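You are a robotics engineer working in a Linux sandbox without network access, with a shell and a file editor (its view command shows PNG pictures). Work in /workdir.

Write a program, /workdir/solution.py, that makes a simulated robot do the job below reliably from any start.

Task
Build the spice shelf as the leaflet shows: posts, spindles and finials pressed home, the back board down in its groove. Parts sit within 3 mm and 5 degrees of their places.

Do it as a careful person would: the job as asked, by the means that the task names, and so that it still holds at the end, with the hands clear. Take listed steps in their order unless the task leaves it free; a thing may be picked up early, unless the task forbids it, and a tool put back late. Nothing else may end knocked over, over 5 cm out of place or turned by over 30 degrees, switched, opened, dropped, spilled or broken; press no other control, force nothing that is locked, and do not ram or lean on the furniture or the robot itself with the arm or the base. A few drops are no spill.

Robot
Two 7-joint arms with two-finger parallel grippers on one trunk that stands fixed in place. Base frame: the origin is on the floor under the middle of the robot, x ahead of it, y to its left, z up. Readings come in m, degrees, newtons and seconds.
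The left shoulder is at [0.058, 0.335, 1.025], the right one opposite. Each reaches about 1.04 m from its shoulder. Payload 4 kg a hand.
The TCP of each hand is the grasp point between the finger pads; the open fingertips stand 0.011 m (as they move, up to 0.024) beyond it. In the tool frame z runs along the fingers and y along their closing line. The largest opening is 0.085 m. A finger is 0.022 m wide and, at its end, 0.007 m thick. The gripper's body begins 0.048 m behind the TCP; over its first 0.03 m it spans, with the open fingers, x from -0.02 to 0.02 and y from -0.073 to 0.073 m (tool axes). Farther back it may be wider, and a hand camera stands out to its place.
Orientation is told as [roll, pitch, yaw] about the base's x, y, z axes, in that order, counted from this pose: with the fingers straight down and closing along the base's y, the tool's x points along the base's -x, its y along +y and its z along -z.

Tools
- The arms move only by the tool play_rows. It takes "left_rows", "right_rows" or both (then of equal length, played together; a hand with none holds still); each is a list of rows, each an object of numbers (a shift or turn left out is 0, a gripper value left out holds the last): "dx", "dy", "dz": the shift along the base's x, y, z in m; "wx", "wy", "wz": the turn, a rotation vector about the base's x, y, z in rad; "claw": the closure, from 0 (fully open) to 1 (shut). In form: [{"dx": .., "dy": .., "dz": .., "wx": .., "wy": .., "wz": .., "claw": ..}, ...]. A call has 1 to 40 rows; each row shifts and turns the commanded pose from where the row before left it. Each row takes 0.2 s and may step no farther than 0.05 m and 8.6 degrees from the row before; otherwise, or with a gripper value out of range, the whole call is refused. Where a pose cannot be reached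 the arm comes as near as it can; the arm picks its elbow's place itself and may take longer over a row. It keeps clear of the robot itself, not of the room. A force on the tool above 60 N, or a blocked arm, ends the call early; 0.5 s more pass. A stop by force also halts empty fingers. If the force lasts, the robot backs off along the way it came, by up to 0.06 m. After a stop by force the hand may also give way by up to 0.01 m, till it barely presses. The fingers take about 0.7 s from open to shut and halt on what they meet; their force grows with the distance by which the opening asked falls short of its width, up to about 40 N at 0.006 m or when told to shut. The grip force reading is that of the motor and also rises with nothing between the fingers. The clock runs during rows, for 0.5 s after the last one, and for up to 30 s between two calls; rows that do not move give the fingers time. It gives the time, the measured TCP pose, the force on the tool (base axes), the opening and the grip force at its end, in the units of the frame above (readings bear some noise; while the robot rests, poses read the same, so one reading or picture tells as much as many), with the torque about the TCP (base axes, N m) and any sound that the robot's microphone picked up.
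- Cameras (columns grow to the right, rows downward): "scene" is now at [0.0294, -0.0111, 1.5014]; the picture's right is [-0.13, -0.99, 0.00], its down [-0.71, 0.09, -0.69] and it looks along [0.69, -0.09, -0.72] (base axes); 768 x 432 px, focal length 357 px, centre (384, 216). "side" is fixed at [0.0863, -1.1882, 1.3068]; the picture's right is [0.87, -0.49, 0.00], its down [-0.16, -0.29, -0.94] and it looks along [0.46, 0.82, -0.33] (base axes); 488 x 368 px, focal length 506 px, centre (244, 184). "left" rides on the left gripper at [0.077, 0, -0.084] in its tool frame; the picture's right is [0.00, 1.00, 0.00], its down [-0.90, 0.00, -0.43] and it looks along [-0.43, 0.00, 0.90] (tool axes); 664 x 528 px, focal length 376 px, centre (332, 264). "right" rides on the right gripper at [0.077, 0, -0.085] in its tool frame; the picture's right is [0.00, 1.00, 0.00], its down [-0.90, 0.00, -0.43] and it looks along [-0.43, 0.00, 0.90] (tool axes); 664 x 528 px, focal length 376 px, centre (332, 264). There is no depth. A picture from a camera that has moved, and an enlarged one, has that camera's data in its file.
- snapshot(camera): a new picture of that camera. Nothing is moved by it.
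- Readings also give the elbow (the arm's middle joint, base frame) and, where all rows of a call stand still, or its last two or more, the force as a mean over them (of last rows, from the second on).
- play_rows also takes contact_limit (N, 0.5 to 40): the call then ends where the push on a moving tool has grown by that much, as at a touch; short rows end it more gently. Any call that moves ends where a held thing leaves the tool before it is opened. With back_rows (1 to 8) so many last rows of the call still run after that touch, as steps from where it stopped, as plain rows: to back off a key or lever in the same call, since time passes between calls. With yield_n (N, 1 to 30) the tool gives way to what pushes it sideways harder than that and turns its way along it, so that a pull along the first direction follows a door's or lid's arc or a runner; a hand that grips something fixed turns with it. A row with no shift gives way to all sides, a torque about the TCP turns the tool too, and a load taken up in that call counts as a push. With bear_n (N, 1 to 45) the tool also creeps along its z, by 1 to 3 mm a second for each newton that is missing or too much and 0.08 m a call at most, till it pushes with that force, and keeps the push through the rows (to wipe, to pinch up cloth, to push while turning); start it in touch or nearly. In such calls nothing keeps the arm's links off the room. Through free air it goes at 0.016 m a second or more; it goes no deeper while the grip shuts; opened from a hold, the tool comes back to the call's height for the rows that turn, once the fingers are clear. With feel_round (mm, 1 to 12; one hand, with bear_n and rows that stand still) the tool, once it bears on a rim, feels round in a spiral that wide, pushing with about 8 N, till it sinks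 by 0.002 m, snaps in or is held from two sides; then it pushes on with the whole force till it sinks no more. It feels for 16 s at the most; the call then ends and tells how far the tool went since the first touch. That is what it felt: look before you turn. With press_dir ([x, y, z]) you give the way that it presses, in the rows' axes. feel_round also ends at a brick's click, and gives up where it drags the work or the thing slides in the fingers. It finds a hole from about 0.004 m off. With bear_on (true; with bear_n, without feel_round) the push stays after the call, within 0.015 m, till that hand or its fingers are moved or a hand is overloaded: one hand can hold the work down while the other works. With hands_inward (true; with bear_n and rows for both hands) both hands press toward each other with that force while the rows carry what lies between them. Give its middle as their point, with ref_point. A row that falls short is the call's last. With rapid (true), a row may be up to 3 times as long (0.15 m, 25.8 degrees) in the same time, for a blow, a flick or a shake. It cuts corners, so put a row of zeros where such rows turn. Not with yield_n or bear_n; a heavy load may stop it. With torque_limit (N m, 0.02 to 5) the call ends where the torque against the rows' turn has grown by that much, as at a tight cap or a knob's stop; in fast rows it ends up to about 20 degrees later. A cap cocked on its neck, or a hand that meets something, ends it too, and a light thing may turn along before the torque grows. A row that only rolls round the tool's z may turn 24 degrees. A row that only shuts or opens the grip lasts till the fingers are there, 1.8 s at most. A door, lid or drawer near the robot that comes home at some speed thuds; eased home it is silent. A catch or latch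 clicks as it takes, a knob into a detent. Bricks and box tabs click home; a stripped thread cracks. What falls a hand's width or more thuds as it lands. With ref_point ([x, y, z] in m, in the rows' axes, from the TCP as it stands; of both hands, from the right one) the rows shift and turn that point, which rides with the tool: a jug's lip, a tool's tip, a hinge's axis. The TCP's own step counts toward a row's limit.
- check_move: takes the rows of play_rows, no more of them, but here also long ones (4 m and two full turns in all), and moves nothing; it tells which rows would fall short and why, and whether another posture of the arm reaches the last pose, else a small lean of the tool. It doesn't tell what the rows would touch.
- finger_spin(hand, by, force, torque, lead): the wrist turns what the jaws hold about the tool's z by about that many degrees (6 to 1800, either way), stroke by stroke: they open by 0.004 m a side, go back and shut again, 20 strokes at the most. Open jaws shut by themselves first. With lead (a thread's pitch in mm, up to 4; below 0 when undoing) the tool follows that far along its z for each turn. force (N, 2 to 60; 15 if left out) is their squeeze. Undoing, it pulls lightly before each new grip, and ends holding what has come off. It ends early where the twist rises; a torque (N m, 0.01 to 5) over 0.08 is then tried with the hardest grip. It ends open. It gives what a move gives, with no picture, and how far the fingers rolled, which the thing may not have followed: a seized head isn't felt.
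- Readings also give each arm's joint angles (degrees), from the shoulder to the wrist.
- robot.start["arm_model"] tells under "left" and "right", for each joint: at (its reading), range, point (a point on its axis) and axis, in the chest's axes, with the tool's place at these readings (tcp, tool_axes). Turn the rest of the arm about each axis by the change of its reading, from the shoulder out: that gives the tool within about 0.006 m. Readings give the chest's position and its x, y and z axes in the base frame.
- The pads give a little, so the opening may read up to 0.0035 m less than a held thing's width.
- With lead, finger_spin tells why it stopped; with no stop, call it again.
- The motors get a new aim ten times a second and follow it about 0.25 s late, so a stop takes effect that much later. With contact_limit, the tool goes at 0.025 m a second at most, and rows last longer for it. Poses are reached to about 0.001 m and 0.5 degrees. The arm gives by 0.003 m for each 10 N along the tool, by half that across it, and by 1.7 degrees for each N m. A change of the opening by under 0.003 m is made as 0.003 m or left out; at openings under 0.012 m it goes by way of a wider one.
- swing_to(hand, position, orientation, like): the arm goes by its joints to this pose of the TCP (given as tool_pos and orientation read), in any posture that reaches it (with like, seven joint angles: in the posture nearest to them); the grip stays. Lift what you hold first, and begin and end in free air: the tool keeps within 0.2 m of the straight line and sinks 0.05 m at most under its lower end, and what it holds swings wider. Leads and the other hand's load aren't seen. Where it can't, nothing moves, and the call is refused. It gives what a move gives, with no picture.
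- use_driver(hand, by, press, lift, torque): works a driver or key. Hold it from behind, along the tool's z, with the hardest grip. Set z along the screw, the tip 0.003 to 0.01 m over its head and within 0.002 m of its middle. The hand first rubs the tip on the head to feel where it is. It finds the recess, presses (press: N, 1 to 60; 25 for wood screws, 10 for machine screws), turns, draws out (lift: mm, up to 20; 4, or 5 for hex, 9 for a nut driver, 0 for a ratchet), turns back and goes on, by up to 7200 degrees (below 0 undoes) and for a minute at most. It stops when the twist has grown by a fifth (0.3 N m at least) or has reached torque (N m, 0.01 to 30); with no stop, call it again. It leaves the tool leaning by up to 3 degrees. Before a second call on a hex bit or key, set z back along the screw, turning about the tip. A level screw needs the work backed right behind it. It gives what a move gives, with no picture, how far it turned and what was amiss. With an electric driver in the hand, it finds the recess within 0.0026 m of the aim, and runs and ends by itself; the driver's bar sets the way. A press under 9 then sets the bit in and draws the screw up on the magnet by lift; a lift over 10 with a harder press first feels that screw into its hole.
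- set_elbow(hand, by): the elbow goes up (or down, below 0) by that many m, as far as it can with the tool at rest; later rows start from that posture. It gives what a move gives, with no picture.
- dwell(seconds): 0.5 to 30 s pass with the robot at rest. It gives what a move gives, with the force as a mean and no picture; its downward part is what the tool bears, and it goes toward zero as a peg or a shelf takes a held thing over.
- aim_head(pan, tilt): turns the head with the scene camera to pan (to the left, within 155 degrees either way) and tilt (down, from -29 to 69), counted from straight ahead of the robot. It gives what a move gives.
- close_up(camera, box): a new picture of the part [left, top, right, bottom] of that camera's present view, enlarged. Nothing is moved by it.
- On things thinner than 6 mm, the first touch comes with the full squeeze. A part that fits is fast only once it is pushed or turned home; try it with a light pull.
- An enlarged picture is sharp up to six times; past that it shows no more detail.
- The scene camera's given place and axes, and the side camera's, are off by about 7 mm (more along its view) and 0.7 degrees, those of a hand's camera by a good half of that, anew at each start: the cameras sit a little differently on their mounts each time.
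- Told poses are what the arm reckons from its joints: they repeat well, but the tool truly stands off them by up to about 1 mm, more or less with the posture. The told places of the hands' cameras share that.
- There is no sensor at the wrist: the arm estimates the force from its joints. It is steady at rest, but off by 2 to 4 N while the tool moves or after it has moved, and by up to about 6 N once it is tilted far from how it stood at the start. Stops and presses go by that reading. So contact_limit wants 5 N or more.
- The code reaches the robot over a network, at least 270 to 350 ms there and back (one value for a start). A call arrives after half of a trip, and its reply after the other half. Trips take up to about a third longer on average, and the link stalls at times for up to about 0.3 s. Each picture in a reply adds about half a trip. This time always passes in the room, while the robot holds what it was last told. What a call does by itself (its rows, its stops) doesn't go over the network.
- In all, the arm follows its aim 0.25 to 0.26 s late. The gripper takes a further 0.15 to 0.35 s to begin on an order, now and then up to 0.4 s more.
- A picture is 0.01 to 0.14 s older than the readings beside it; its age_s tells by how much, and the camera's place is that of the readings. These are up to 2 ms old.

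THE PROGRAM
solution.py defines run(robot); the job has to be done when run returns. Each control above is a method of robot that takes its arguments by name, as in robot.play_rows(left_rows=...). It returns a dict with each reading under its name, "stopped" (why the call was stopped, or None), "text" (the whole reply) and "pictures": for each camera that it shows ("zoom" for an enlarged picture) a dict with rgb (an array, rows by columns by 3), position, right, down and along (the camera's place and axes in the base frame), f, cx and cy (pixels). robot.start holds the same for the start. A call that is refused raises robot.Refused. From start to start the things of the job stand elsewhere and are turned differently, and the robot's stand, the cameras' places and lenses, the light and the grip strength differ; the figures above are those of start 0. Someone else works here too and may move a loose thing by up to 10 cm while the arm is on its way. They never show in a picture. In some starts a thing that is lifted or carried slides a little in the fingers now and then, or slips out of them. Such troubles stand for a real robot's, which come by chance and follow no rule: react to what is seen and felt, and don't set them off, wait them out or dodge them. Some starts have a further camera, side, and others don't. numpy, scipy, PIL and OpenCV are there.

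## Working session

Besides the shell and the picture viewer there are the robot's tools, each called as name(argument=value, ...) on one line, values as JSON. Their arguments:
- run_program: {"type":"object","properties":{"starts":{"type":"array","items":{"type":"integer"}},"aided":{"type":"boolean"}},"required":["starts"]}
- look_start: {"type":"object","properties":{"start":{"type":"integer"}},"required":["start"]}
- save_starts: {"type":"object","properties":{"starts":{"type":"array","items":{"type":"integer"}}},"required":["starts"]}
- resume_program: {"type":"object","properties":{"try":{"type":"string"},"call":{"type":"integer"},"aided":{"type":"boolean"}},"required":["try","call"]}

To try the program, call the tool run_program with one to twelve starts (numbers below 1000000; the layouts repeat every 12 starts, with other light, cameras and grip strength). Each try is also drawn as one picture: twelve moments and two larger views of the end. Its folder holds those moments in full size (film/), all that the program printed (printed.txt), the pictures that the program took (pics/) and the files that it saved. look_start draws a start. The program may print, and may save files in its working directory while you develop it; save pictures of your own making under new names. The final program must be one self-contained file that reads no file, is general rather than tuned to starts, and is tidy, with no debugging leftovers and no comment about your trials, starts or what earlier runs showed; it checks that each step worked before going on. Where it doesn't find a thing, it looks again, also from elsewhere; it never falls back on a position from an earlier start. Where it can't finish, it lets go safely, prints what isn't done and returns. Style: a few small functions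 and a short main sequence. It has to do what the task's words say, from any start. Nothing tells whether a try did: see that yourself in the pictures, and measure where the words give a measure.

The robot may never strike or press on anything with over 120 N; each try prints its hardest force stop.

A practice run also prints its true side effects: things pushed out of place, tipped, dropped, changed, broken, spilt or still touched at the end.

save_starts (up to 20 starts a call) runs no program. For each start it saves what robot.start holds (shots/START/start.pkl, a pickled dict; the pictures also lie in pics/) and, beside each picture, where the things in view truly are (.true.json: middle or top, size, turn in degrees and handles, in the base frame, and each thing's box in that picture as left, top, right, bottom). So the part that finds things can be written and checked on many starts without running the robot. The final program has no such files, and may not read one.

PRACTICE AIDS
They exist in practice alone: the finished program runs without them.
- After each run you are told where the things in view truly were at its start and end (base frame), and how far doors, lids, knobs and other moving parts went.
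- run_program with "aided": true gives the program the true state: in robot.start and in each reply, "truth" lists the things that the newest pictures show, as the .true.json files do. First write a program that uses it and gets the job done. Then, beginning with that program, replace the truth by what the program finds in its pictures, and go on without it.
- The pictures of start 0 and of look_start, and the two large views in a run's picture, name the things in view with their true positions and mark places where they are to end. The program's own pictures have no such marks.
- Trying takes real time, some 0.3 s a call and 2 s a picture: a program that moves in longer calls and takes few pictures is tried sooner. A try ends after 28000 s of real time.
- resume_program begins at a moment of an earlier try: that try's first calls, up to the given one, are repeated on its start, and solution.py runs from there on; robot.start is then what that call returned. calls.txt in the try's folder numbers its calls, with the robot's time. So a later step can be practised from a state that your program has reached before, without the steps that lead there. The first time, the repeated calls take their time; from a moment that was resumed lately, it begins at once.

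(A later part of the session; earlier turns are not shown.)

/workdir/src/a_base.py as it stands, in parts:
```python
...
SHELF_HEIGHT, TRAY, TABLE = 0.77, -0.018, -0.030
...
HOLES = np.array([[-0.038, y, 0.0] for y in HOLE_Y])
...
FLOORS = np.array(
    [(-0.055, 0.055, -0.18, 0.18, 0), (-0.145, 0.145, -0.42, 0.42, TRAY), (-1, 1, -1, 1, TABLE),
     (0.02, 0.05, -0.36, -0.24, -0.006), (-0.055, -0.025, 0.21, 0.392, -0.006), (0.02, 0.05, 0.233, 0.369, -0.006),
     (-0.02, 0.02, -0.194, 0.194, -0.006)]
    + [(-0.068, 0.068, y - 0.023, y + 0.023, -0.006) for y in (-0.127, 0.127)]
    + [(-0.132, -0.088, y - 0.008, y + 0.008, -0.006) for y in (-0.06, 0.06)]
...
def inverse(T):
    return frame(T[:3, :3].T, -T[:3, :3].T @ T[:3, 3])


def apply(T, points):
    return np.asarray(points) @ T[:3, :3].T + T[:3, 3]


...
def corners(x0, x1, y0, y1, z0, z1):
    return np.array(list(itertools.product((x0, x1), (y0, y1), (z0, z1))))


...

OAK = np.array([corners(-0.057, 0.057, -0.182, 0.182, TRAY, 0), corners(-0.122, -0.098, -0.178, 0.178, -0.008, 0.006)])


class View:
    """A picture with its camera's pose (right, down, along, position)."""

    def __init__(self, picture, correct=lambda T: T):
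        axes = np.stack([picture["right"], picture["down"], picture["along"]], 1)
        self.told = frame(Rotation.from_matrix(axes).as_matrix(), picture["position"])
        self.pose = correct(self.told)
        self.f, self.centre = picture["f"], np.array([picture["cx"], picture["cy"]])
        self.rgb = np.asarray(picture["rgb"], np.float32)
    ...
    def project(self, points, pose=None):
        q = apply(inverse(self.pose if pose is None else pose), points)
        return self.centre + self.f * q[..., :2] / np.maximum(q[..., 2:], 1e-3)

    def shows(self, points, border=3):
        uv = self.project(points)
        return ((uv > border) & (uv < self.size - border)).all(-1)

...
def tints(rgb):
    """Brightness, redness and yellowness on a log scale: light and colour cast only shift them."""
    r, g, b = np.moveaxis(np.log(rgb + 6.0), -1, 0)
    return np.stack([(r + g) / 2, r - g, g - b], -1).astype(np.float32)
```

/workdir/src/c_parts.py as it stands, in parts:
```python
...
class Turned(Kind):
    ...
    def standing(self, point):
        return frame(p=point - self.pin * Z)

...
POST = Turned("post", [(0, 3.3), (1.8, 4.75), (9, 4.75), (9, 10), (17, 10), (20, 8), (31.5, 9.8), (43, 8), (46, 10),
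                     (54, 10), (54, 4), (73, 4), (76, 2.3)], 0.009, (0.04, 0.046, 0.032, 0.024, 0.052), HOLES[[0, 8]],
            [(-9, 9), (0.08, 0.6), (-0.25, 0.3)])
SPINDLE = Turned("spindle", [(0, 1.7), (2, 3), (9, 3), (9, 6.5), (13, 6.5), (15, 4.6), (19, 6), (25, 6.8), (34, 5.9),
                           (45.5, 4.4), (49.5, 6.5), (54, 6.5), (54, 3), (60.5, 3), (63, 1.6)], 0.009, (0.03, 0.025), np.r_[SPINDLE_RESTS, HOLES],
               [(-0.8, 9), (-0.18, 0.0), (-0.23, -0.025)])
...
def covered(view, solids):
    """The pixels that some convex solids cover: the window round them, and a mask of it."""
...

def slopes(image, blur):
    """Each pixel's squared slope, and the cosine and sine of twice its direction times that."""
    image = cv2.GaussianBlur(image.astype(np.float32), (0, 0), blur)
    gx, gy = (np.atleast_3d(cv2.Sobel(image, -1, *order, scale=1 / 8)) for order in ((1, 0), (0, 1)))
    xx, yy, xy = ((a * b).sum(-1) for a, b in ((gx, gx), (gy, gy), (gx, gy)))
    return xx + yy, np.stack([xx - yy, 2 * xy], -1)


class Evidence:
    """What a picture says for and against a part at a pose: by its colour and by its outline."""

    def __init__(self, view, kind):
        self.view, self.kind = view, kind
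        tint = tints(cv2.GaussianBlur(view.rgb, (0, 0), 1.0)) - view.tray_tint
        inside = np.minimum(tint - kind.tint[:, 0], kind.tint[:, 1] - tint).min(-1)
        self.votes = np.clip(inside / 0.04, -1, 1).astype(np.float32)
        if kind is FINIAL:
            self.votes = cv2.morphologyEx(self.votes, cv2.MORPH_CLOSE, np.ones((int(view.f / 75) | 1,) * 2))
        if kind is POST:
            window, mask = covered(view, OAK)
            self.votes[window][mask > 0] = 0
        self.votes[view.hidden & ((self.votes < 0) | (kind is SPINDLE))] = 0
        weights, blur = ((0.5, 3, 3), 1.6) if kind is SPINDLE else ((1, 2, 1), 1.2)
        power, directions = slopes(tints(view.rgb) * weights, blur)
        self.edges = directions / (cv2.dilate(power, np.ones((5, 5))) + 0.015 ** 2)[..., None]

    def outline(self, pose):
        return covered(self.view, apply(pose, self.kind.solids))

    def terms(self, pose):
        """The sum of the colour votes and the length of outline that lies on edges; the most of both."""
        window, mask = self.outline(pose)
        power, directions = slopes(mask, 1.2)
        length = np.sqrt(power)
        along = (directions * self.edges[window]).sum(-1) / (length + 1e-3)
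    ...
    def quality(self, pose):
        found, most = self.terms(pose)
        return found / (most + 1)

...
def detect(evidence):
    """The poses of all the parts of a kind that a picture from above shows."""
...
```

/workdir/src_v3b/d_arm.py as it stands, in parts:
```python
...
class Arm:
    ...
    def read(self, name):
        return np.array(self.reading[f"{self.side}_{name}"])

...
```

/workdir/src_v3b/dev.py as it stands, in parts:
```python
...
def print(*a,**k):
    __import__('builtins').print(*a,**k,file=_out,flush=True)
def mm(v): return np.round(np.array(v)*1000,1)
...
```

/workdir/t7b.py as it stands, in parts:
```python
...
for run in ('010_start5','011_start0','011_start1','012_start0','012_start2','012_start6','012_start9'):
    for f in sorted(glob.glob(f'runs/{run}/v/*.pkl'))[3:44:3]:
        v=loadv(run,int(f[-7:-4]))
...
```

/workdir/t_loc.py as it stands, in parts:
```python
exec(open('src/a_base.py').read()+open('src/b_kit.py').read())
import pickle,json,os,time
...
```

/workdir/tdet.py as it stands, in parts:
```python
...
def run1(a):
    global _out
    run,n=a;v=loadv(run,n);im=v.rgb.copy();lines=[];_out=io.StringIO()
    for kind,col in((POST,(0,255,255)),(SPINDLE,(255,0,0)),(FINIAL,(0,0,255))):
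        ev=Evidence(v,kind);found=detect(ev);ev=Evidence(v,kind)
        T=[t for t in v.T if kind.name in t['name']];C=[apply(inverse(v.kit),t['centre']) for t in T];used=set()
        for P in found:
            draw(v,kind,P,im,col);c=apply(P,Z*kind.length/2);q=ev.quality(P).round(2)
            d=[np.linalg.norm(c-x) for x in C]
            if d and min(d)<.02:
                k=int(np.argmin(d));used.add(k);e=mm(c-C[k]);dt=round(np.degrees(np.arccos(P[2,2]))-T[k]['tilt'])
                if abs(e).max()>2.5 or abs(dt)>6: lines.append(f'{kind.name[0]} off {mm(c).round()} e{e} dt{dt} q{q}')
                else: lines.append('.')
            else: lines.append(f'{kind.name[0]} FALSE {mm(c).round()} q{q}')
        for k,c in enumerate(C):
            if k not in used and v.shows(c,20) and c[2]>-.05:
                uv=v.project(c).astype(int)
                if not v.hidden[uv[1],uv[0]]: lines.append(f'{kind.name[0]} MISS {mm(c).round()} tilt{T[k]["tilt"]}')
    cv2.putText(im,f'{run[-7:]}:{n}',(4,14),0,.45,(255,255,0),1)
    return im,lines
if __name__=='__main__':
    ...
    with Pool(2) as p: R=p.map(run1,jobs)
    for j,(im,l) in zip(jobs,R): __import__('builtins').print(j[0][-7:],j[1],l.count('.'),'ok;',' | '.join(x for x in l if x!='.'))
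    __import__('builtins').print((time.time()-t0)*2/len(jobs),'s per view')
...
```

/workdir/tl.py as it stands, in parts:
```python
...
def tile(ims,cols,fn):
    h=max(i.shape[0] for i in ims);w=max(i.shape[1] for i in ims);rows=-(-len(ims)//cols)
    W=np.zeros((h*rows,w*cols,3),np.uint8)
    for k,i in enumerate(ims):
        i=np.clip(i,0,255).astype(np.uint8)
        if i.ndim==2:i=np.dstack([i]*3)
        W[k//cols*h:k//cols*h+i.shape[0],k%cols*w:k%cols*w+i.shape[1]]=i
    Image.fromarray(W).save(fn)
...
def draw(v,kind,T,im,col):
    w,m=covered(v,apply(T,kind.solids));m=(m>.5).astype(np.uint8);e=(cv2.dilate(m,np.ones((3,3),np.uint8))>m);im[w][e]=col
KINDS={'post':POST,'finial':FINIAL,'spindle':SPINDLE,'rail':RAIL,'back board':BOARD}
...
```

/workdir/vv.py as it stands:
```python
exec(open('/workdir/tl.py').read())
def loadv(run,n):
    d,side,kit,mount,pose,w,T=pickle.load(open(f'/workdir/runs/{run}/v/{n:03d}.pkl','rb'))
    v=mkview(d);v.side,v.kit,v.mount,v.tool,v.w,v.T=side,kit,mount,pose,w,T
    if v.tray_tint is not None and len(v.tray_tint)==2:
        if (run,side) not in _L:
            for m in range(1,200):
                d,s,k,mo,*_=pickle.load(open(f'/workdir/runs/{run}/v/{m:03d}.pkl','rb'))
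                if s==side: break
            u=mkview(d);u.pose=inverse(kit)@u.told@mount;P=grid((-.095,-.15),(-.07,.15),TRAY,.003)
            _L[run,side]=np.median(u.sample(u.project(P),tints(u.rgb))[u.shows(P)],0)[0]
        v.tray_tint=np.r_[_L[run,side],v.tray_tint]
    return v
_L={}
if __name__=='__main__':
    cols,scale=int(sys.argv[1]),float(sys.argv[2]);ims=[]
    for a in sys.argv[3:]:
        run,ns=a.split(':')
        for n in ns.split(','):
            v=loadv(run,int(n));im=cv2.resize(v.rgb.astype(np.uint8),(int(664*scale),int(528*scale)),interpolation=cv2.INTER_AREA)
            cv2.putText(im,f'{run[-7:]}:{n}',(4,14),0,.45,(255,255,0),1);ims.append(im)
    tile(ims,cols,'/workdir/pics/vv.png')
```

```bash
cd /workdir && sed -i 's/np.arccos(P\[2,2\])/np.arccos(np.clip(P[2,2],-1,1))/' tdet.py && python3 tdet.py 015_start7:23,7 015_start3:25,26 015_start11:25 015_start0:14 015_start7:6,12,18,24,25,26,27,28 015_start3:10,11,15,16,27,28,29,30 015_start11:10,11,15,16,27,28,29,30 | sed 's/  */ /g;s/\[ /[/g;s/\. / /g;s/\.\]/]/g'
```

```text
_start7 23 5 ok; p MISS [-51 10 10] tilt90 | s off [-43 24 7] e[-0.4 -3 -10.8] dt29 q[0.97 0.54] | f off [-66 90 -8] e[-0.7 -0.8 -0.6] dt9 q[0.9 0.45]
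_start7 7 3 ok; p MISS [-43 90 11] tilt90 | s MISS [-40 324 17] tilt0 | s MISS [35 300 17] tilt0
_start3 25 4 ok; s off [-80 157 -11] e[-0.3 2.4 -4.8] dt17 q[0.84 0.4 ]
_start3 26 7 ok; 
start11 25 3 ok; s off [-77 61 -11] e[-0.9 0.7 -5.4] dt17 q[0.99 0.5 ] | s MISS [-82 12 0] tilt56 | s MISS [-89 20 -13] tilt90
_start0 14 5 ok; p MISS [-38 162 30] tilt0
_start7 6 1 ok; 
_start7 12 3 ok; p MISS [-51 10 10] tilt90 | s off [-43 25 7] e[-0.3 -2.6 -10.8] dt29 q[0.97 0.54] | s MISS [-40 324 17] tilt0
_start7 18 5 ok; p MISS [-51 10 10] tilt90 | s off [-43 24 7] e[-0.3 -2.8 -10.8] dt29 q[0.97 0.54]
_start7 24 5 ok; p MISS [-51 10 10] tilt90 | f MISS [-66 90 -7] tilt81
_start7 25 5 ok; s off [-41 25 7] e[1.6 -2 -10.8] dt29 q[0.89 0.46] | f off [-67 89 -8] e[-0.9 -0.9 -0.6] dt9 q[0.87 0.45]
_start7 26 3 ok; 
_start7 27 0 ok; p MISS [-51 10 10] tilt90 | s MISS [-87 78 -11] tilt90 | s MISS [-92 -106 -11] tilt90 | f off [-65 90 -8] e[0.5 0.1 -0.6] dt9 q[0.97 0.46]
_start7 28 3 ok; p MISS [-51 10 10] tilt90 | s off [-47 28 7] e[-4.3 0.9 -10.8] dt29 q[0.93 0.52] | s MISS [-37 203 4] tilt82 | s MISS [-92 -106 -11] tilt90 | f MISS [-66 90 -7] tilt81
_start3 10 6 ok; 
_start3 11 4 ok; 
_start3 15 4 ok; s MISS [-50 186 4] tilt49
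_start3 16 5 ok; 
_start3 27 2 ok; s MISS [-80 154 -6] tilt73
_start3 28 4 ok; f MISS [-119 -202 -7] tilt0
_start3 29 4 ok; s off [-76 159 -11] e[4.2 4.7 -4.8] dt17 q[0.74 0.34] | s MISS [-95 184 -12] tilt90
_start3 30 3 ok; s off [-82 159 -11] e[-2.4 4.2 -4.8] dt17 q[0.9 0.38] | s MISS [-82 48 -12] tilt90 | s MISS [-43 57 6] tilt90
start11 10 3 ok; s off [-41 327 16] e[0.9 3.7 1.3] dt0 q[0.91 0.48]
start11 11 3 ok; f MISS [-117 -259 -8] tilt0
start11 15 5 ok; 
start11 16 6 ok; 
start11 27 3 ok; 
start11 28 4 ok; 
start11 29 2 ok; s off [-72 62 -11] e[3.4 2.3 -5.4] dt17 q[0.95 0.39] | s MISS [-82 12 0] tilt56 | s MISS [-89 20 -13] tilt90
start11 30 1 ok; s off [-81 13 3] e[1.6 1.6 2.7] dt2 q[0.85 0.37] | s MISS [-76 60 -6] tilt73 | s MISS [-89 20 -13] tilt90 | s MISS [-63 -28 -13] tilt90 | s MISS [3 183 4] tilt67
6.668389638264974 s per view
```

View /workdir/pics/t.png

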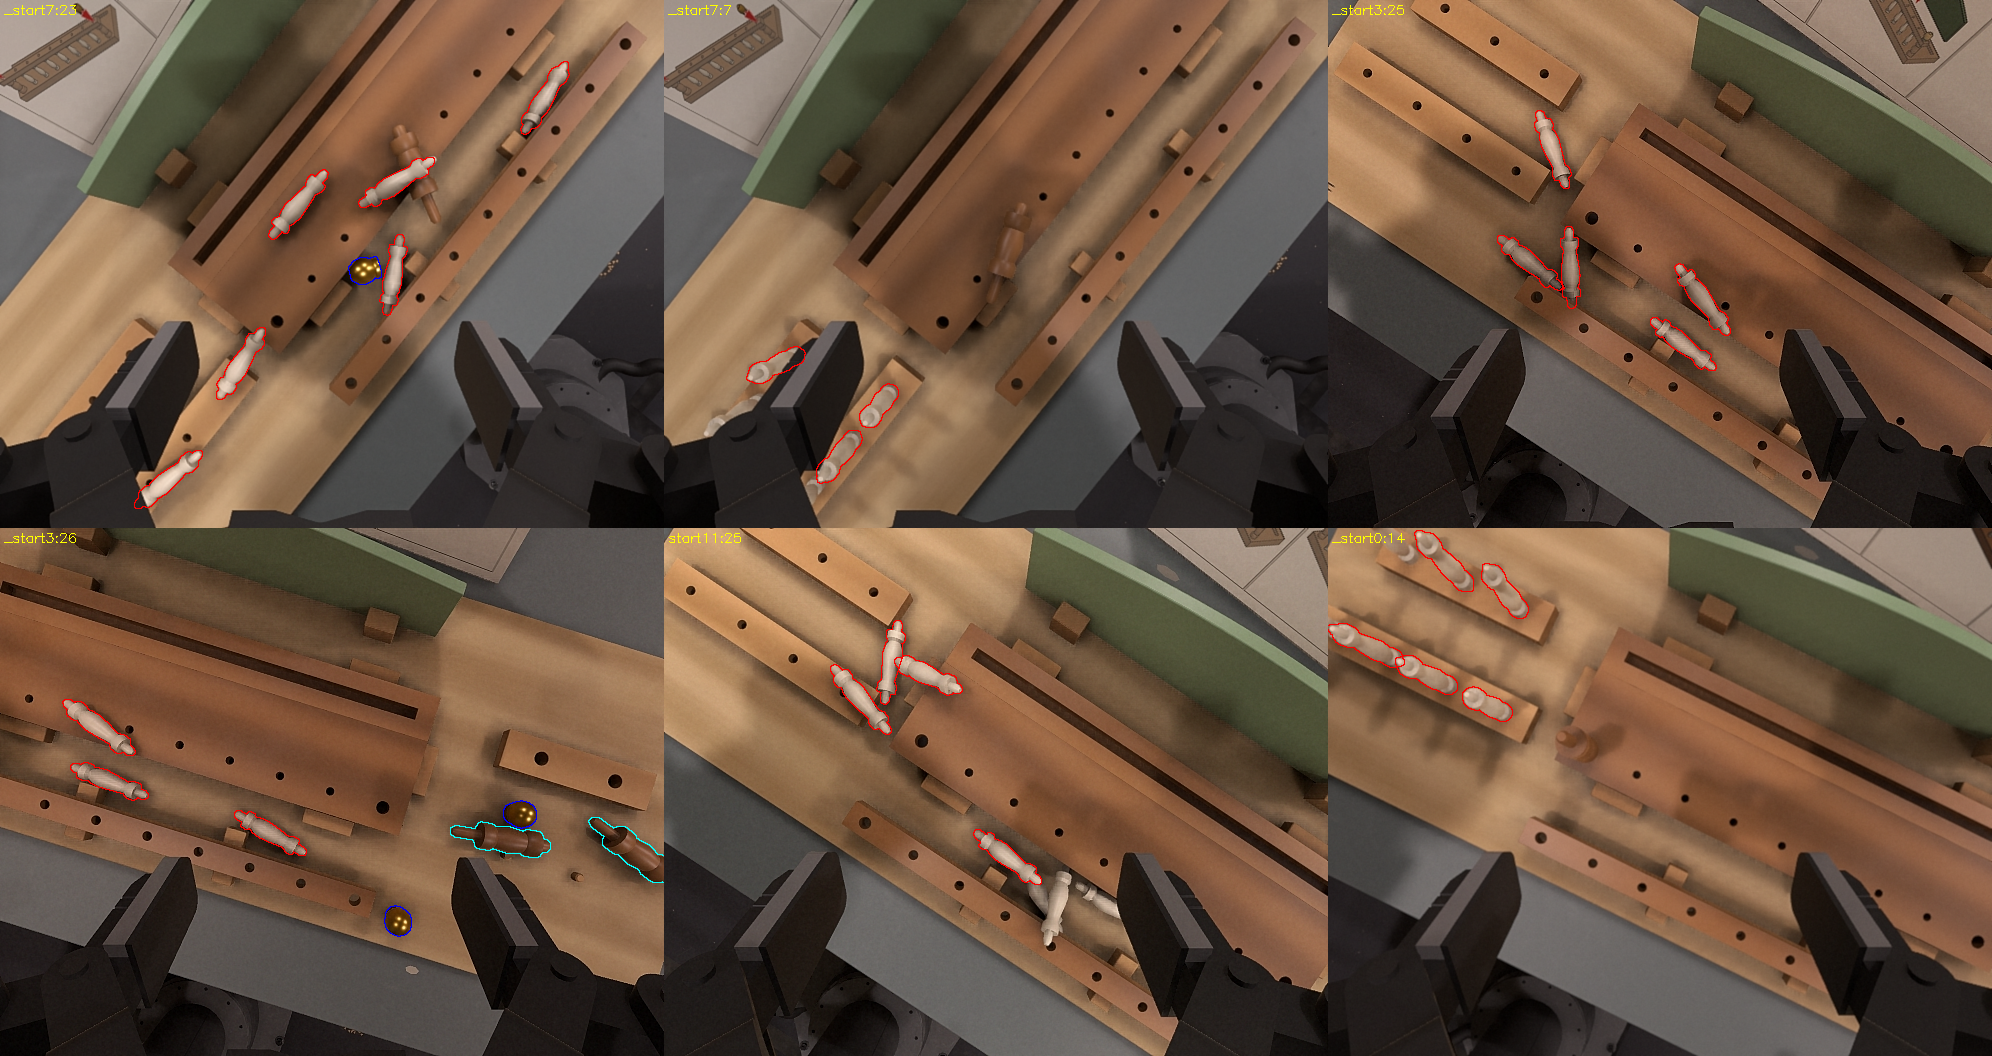

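```bash
cd /workdir && cat > /tmp/t4.py <<'E'
exec(open('/workdir/vv.py').read().split("if __name__")[0])
ims=[]
for run,n,c in (('015_start7',7,(-.043,.09,.01)),('015_start7',6,(-.043,.09,.01)),('015_start0',14,(-.038,.162,.03)),('015_start7',24,(-.051,.01,.01))):
    v=loadv(run,n);u,w=v.project(np.array(c)).astype(int);u=np.clip(u,70,594);w=np.clip(w,70,458);sl=np.s_[w-70:w+70,u-70:u+70]
    t=tints(v.rgb);p,d=slopes(t*(1,2,1),1.2)
    t2=cv2.GaussianBlur(t,(0,0),1.2)-v.tray_tint
    for im in (v.rgb[sl]*1.4,np.sqrt(p[sl])/.03*255,(t2[sl][...,1]-.0)/.3*255,(t2[sl][...,2]+.2)/.3*255,(t2[sl][...,0]+1.0)/1.2*255):
        ims.append(cv2.resize(im,None,fx=2.3,fy=2.3))
tile(ims,5,'/workdir/pics/t.png')
E
python3 /tmp/t4.py
```

```text
(no output)
```

View /workdir/pics/t.png

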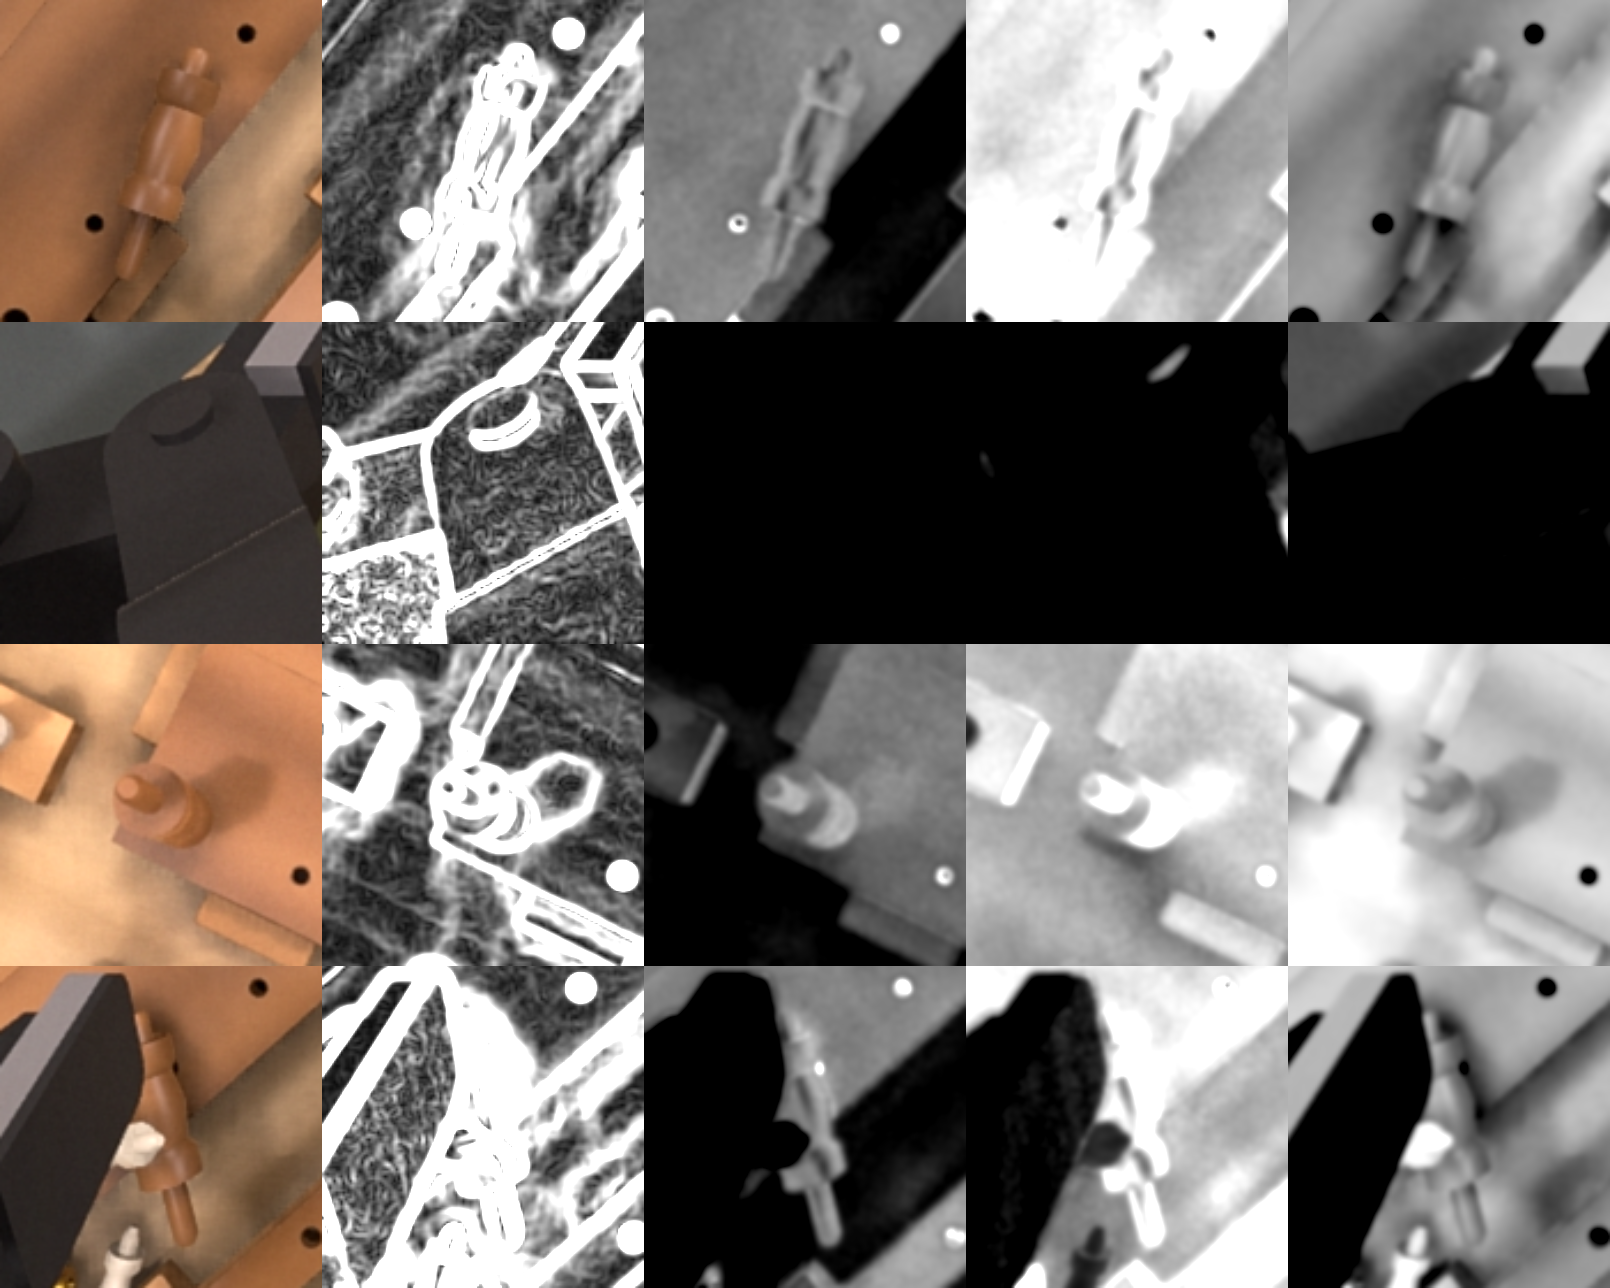

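```bash
cd /workdir && python3 - <<'E'
p='src/c_parts.py';s=open(p).read()
a=s.index('        if kind is POST:');b=s.index('    def outline(')
s=s[:a]+'''        weights, blur = ((0.5, 3, 3), 1.6) if kind is SPINDLE else ((1, 2, 1), 1.2)
        power, directions = slopes(tints(view.rgb) * weights, blur)
        if kind is POST:
            window, mask = covered(view, OAK)
            self.votes[window][mask > 0] = 0
            window, mask = covered(view, PLAIN_OAK)
            rough = cv2.morphologyEx(np.sqrt(power[window]), cv2.MORPH_CLOSE, np.ones((5, 5)))
            self.votes[window] += mask * np.clip(rough / 0.012 - 2, -1, 1) * ~view.hidden[window]
        self.votes[view.hidden & ((self.votes < 0) | (kind is SPINDLE))] = 0
        self.edges = directions / (cv2.dilate(power, np.ones((5, 5))) + 0.015 ** 2)[..., None]

'''+s[b:]
s=s.replace('''"""What a picture says for and against a part at a pose: by its colour and by its outline."""''','''"""What a picture says for and against a part at a pose: by its colour and by its outline.
    A post has the shelf's colour; on the shelf it shows as a rough patch."""''')
open(p,'w').write(s)
p='src/a_base.py';s=open(p).read()
s=s.replace('''0.178, -0.008, 0.006)])
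''','''0.178, -0.008, 0.006)])
PLAIN_OAK = np.array([corners(-0.052, 0.029, -0.177, 0.177, 0, 0)])
''')
open(p,'w').write(s)
E
sed -i 's/^    return im,lines/    if os.environ.get("V"): lines.append("\\n"+"".join(l+"\\n" for l in _out.getvalue().split("\\n") if os.environ["V"] in l))\n    return im,lines/' tdet.py
V=post python3 tdet.py 015_start7:23,7,24,28 015_start0:14 015_start3:25 | sed 's/  */ /g;s/\[ /[/g;s/\. / /g;s/\.\]/]/g'
```

```text
_start7 23 5 ok; p MISS [-51 10 10] tilt90 | s off [-43 24 7] e[-0.4 -3 -10.8] dt29 q[0.97 0.54] | f off [-66 90 -8] e[-0.7 -0.8 -0.6] dt9 q[0.9 0.45] | 
 peak post [301.5 208.5] 1.65
 q post [-1.2 83.8 10 ] [-0.07 1 0 ] 0.86 0.28
 peak post [415.5 167.5] 1.43
 q post [-46.1 9.1 10 ] [-0.88 0.47 0 ] 0.76 0.27
 peak post [386.5 187.5] 1.23
 q post [-40.9 25.5 10 ] [0.1 0.99 0 ] 0.91 0.14
 peak post [279.5 232.5] 0.97
 q post [-1.1 83.8 10 ] [-0.07 1 0 ] 0.86 0.28
 peak post [374.5 217.5] 0.94
 q post [-41 18 10] [0.16 0.99 0 ] 0.82 0.13
 peak post [321.5 183.5] 0.87
 q post [-0.3 82.4 10 ] [-0.08 -1 0 ] 0.88 0.28
 peak post [323.5 306.5] 0.82
 q post [-57.6 129.8 4 ] [-0.04 1 0 ] 0.01 0.28
 peak post [479.5 225.5] 0.8
 q post [-107.3 12.6 16 ] [-0.01 -1 0 ] 0.0 0.32
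 peak post [357.5 47.5] 0.78
 q post [41 -33.9 10 ] [0.02 1 0 ] 0.0 0.32
 peak post [505.5 370.5] 0.77
 q post [-209.6 80.9 -20 ] [0.94 -0.34 0 ] -0.01 0.29

_start7 7 4 ok; s MISS [-40 324 17] tilt0 | s MISS [35 300 17] tilt0 | 
 peak post [345.5 246.5] 1.77
 q post [-41.6 86 10 ] [-0.35 0.94 0 ] 0.78 0.36
 peak post [332.5 282.5] 1.31
 q post [-53.9 113.4 10 ] [-0.15 0.99 0 ] 0.15 0.16
 peak post [318.5 313.5] 0.83
 q post [-56.7 132.9 10 ] [0.05 -1 0 ] 0.05 0.23
 peak post [359.5 217.5] 0.8
 q post [-35.6 64.9 10 ] [-0.16 0.99 0 ] -0.17 0.04
 peak post [481.5 226.5] 0.76
 q post [-107.3 12.4 16 ] [-0.01 -1 0 ] 0.0 0.3
 peak post [348.5 58.5] 0.76
 q post [41.1 -17.7 10 ] [0.02 1 0 ] 0.0 0.3
 peak post [457.5 255.5] 0.75
 q post [-107.4 44 16 ] [0 -1 0] 0.0 0.29
 peak post [606.5 70.5] 0.73
 q post [-107.5 -121.5 16 ] [-0 1 0] 0.0 0.31
 peak post [569.5 117.5] 0.72
 q post [-107.6 -82 16 ] [0.01 1 0 ] 0.0 0.29
 peak post [331.5 96.5] 0.71
 q post [34.8 8.1 10 ] [-0 1 0] -0.02 0.27

_start7 24 5 ok; p MISS [-51 10 10] tilt90 | f MISS [-66 90 -7] tilt81 | 
 peak post [325.5 25.5] 1.76
 q post [96.8 -237.3 -8 ] [-0.64 -0.77 0 ] 0.73 0.45
 peak post [206.5 383.5] 1.26
 q post [-46.4 8.2 10 ] [-0.87 0.49 0 ] 0.58 0.26
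 peak post [82.5 397.5] 1.17
 q post [6.5 84 10 ] [-0.02 1 0 ] 0.5 0.18
 peak post [109.5 379.5] 0.93
 q post [2.7 69.2 10 ] [0.07 1 0 ] 0.63 0.13
 peak post [209.5 351.5] 0.93
 q post [-44.9 5.6 10 ] [0.83 -0.55 0 ] 0.57 0.15
 peak post [54.5 414.5] 0.82
 q post [6.4 83.8 10 ] [-0.02 1 0 ] 0.51 0.18
 peak post [140.5 278.5] 0.79
 q post [41.3 -8.3 10 ] [0.03 -1 0 ] 0.0 0.31
 peak post [262.5 159.5] 0.79
 q post [48.6 -132 10 ] [-0.03 -1 0 ] 0.05 0.22
 peak post [196.5 228.5] 0.78
 q post [41.2 -64.4 10 ] [0.02 1 0 ] 0.0 0.29
 peak post [111.5 304.5] 0.77
 q post [41 22.5 10 ] [0.02 -1 0 ] 0.0 0.32

_start7 28 3 ok; p MISS [-51 10 10] tilt90 | s off [-47 28 7] e[-4.3 0.9 -10.8] dt29 q[0.93 0.52] | s MISS [-37 203 4] tilt82 | s MISS [-92 -106 -11] tilt90 | f MISS [-66 90 -7] tilt81 | 
 peak post [584.5 79.5] 1.75
 q post [96.8 -237.3 -8 ] [-0.64 -0.77 0 ] 0.7 0.45
 peak post [266.5 380.5] 1.56
 q post [1.7 79.9 10 ] [-0.14 -0.99 0 ] 0.77 0.27
 peak post [384.5 395.5] 1.38
 q post [-45.9 8.7 10 ] [-0.88 0.47 0 ] 0.59 0.33
 peak post [298.5 365.5] 1.1
 q post [4.2 79.3 10 ] [-0.04 -1 0 ] 0.83 0.25
 peak post [351.5 394.5] 0.91
 q post [-37.6 30.6 10 ] [0.07 -1 0 ] 0.72 0.08
 peak post [300.5 287.5] 0.87
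 q post [51.5 29.9 10 ] [0.01 -1 0 ] -0.12 0.33
 peak post [270.5 302.5] 0.85
 q post [51.5 53.4 10 ] [0 -1 0] -0.12 0.33
 peak post [335.5 270.5] 0.83
 q post [51.4 1.2 10 ] [0.01 -1 0 ] -0.11 0.31
 peak post [376.5 364.5] 0.82
 q post [-33.8 18.3 10 ] [-0.42 0.91 0 ] 0.76 0.14
 peak post [410.5 241.5] 0.8
 q post [45.4 -58 10 ] [0.02 1 0 ] 0.0 0.3

_start0 14 6 ok; 
 q post [-38.1 161.9 23.8] [0 0 1] 0.63 0.39
 peak post [578.5 253.5] 0.83
 q post [41 -51.9 10 ] [0.03 1 0 ] 0.0 0.33
 peak post [519.5 374.5] 0.82
 q post [-53.6 -61.5 9.9] [0.39 0.7 0.6 ] 0.01 0.24
 peak post [547.5 238.5] 0.79
 q post [41 -31.9 10 ] [0.03 1 0 ] 0.0 0.33
 peak post [400.5 402.5] 0.79
 q post [-107 12.5 16 ] [-0.01 -1 0 ] 0.0 0.3
 peak post [364.5 384.5] 0.76
 q post [-107.2 44 16 ] [0.01 -1 0 ] 0.0 0.29
 peak post [506.5 218.5] 0.76
 q post [41.1 0.5 10 ] [0.02 -1 0 ] 0.0 0.3
 peak post [260.5 333.5] 0.74
 q post [-107.2 119.8 16 ] [-0 1 0] 0.0 0.26
 peak post [472.5 201.5] 0.74
 q post [41 31.1 10 ] [0.03 -1 0 ] 0.0 0.29
 peak post [437.5 420.5] 0.71
 q post [-107.1 -4.4 16 ] [-0 1 0] 0.0 0.3
 peak post [301.5 353.5] 0.7
 q post [-107.2 89.5 16 ] [-0 -1 0] 0.0 0.25

_start3 25 4 ok; s off [-80 157 -11] e[-0.3 2.4 -4.8] dt17 q[0.84 0.4 ] | 
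 peak post [374.5 293.5] 1.22
 q post [-40 62.3 10 ] [-0.29 -0.96 0 ] 0.77 0.12
 peak post [160.5 159.5] 1.13
 q post [-43.8 250.1 4 ] [0.07 -1 0 ] 0.55 0.22
 peak post [271.5 242.5] 0.97
 q post [-49.9 145.1 10 ] [-0.33 -0.94 0 ] 0.37 0.18
 peak post [132.5 142.5] 0.93
 q post [-44.4 262.9 4 ] [-0.01 1 0 ] 0.46 0.23
 peak post [186.5 178.5] 0.93
 q post [-44.7 237.2 4 ] [-0.03 1 0 ] 0.58 0.22
 peak post [404.5 322.5] 0.83
 q post [-40 62.8 10 ] [-0.29 -0.96 0 ] 0.77 0.12
 peak post [391.5 417.5] 0.76
 q post [-107 5.2 16 ] [-0 -1 0] 0.0 0.3

6.878294626871745 s per view
```

```bash
cd /workdir && python3 - <<'E'
p='src/c_parts.py';s=open(p).read()
a=s.index('        if kind is POST:');b=s.index('        self.votes[view.hidden')
s=s[:a]+'''        if kind is POST:
            rough = cv2.morphologyEx(np.sqrt(power), cv2.MORPH_CLOSE, np.ones((5, 5)))
            most = np.where(region(view, PLAIN_OAK) & ~view.hidden, np.clip(rough / 0.012 - 2, -1, 1), ~region(view, OAK))
            self.votes = np.minimum(self.votes, most)
'''+s[b:]
s=s.replace('''def slopes(image''','''def region(view, solids):
    whole = np.zeros(view.rgb.shape[:2], bool)
    window, mask = covered(view, solids)
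    whole[window] = mask > 0
    return whole


def slopes(image''')
s=s.replace("A post has the shelf's colour; on the shelf it shows as a rough patch.","A post has the colour of the shelf and the holders; on those it shows as a rough patch.")
open(p,'w').write(s)
p='src/a_base.py';s=open(p).read()
a=s.index('OAK = ');b=s.index('class View')
s=s[:a]+'''OAK = np.array([corners(*box[:4] + 0.0015 * np.array([-1, 1, -1, 1]), TRAY, box[4]) for box in FLOORS if box[4] > TRAY]
               + [corners(-0.122, -0.098, -0.178, 0.178, -0.008, 0.006)])
PLAIN_OAK = np.array([corners(*box[:4] + 0.003 * np.array([1, -1, 1, -1]), box[4], box[4])
                      for box in np.r_[[(-0.055, 0.032, -0.18, 0.18, 0)], FLOORS[3:6]]])


'''+s[b:]
open(p,'w').write(s)
E
cat > tstat.py <<'E'
exec(open('/workdir/vv.py').read().split("if __name__")[0])
import io
def run1(a):
    global _out
    run,n,kn=a;kind=KINDS[kn];v=loadv(run,n);_out=io.StringIO();L=[]
    C=[apply(inverse(v.kit),t['centre']) for t in v.T if kn in t['name']]
    acc=Evidence.accepts
    def accepts(s,P):
        c=apply(P,Z*kind.length/2);d=min([np.linalg.norm(c-x) for x in C]+[1]);r=acc(s,P)
        if v.shows(c,15): L.append((run,n,mm(c).round(),d,*s.quality(P),r,P[2,2]>.9))
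        return r
    Evidence.accepts=accepts
    found=detect(Evidence(v,kind));Evidence.accepts=acc
    miss=[(run,n,mm(c).round()) for c in C if v.shows(c,35) and c[2]>-.05 and not v.hidden[tuple(v.project(c).astype(int)[::-1])] and all(np.linalg.norm(c-apply(P,Z*kind.length/2))>.006 for P in found)]
    return L,miss
def downs(run):
    for n in range(1,len(glob.glob(f'runs/{run}/v/*.pkl'))+1):
        v=loadv(run,n)
        if v.w>.08 and n>(3 if '7' in run[-1] or run[-2:] in('41','t5') else 6) and v.T: yield n
if __name__=='__main__':
    from multiprocessing import Pool
    P=__import__('builtins').print
    jobs=[(r,n,sys.argv[1]) for r in sys.argv[2:] for n in downs(r) if not(r=='015_start0' and n>15) and not(r=='014_start15' and n>24)]
    with Pool(2) as p: R=p.map(run1,jobs)
    L=[x for r in R for x in r[0]];M=[x for r in R for x in r[1]]
    pickle.dump((L,M),open('/tmp/stat.pkl','wb'))
    T=[x for x in L if x[3]<.005];F=[x for x in L if x[3]>.025]
    P(len(jobs),'views',len(T),'true',len(F),'false')
    k=lambda x:x[4]+3*x[5]
    f=lambda x:'%s:%d %s %.2f %.2f%s'%(x[0][-9:].replace('_start','/'),x[1],x[2].astype(int),x[4],x[5],'*' if x[6] else '')
    P('worst true:','; '.join(map(f,sorted(T,key=k)[:14])))
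    P('best false:','; '.join(map(f,sorted(F,key=k)[::-1][:12])))
    P('accepted, off:','; '.join(f(x)+' d%.0f'%(x[3]*1e3) for x in L if x[6] and .005<=x[3]<=.025))
    P('missed',len(M),'; '.join('%s:%d %s'%(r[-9:].replace('_start','/'),n,c.astype(int)) for r,n,c in M[:30]))
E
time python3 tstat.py post 015_start{0,7,3,11} 014_start{9,15,16,22,23,25,32,41} | sed 's/  */ /g;s/\[ /[/g'
```

```text
83 views 92 true 311 false
worst true: 15/7:4 [72 -388 -8] -0.14 0.15; 4/16:7 [123 -209 -8] -0.13 0.15; 5/11:16 [-79 -364 -8] -0.11 0.16; 4/41:52 [-38 -159 29] 0.20 0.24; 15/7:13 [-53 7 10] 0.49 0.16; 15/7:19 [-53 8 10] 0.53 0.20; 15/7:24 [-53 8 10] 0.53 0.20; 15/7:12 [-50 12 10] 0.39 0.27; 15/7:23 [-51 11 10] 0.38 0.27; 4/22:12 [-37 162 29] -0.23 0.48; 15/7:18 [-51 11 10] 0.39 0.28; 4/22:13 [-37 162 29] -0.19 0.48; 4/16:13 [-37 162 29] 0.00 0.46; 4/16:12 [-38 162 29] -0.01 0.47
best false: 14/9:53 [-15 64 10] 0.66 0.27; 14/9:53 [-18 119 10] 0.55 0.28; 15/3:27 [-66 602 -20] 0.80 0.20; 4/16:13 [1166 536 -20] 0.99 0.13; 14/9:53 [-14 31 10] 0.70 0.23; 14/9:53 [-13 -4 10] 0.68 0.23; 15/3:27 [-69 602 -20] 0.80 0.18; 14/9:53 [-25 -134 10] 0.64 0.23; 14/9:53 [-18 93 10] 0.58 0.25; 15/3:27 [-76 602 -20] 0.77 0.19; 4/16:12 [1109 557 -20] 1.00 0.10; 5/11:27 [-62 605 -20] 0.59 0.23
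accepted, off: 
missed 25 15/7:12 [-51 10 10]; 15/7:13 [-51 10 10]; 15/7:18 [-51 10 10]; 15/7:19 [-51 10 10]; 15/7:23 [-51 10 10]; 15/7:24 [-51 10 10]; 15/7:27 [-51 10 10]; 15/7:28 [-51 10 10]; 14/9:53 [-38 -162 29]; 14/9:53 [-36 162 29]; 4/16:12 [-37 162 29]; 4/16:13 [-37 162 29]; 4/16:51 [-38 163 29]; 4/16:51 [-38 -161 29]; 4/22:12 [-38 162 29]; 4/22:13 [-38 162 29]; 4/22:52 [-38 -162 29]; 4/22:52 [-36 162 29]; 4/23:48 [-38 -161 30]; 4/23:48 [-37 163 30]; 4/25:46 [-38 -163 29]; 4/25:46 [-38 161 29]; 4/32:48 [-37 163 31]; 4/41:52 [-39 -162 30]; 4/41:52 [-40 162 30]
real	1m53.872s
user	3m32.816s
sys	0m3.281s
```

```bash
cd /workdir && cat > /tmp/t5.py <<'E'
exec(open('/workdir/vv.py').read().split("if __name__")[0])
ims=[]
for run,n in (('014_start22',12),('014_start16',12),('014_start9',14)):
    v=loadv(run,n);ev=Evidence(v,POST);im=v.rgb.copy();P=POST.standing(HOLES[8]);draw(v,POST,P,im,(0,255,255));print(ev.quality(P))
    ims+=[cv2.resize(im,None,fx=.7,fy=.7),cv2.resize((ev.votes+1)*127,None,fx=.7,fy=.7)]
tile(ims[::2]+ims[1::2],3,'/workdir/pics/t.png')
E
python3 /tmp/t5.py
```

```text
[-0.2166  0.4536]
[-0.      0.4052]
[-0.4311 -0.02  ]
```

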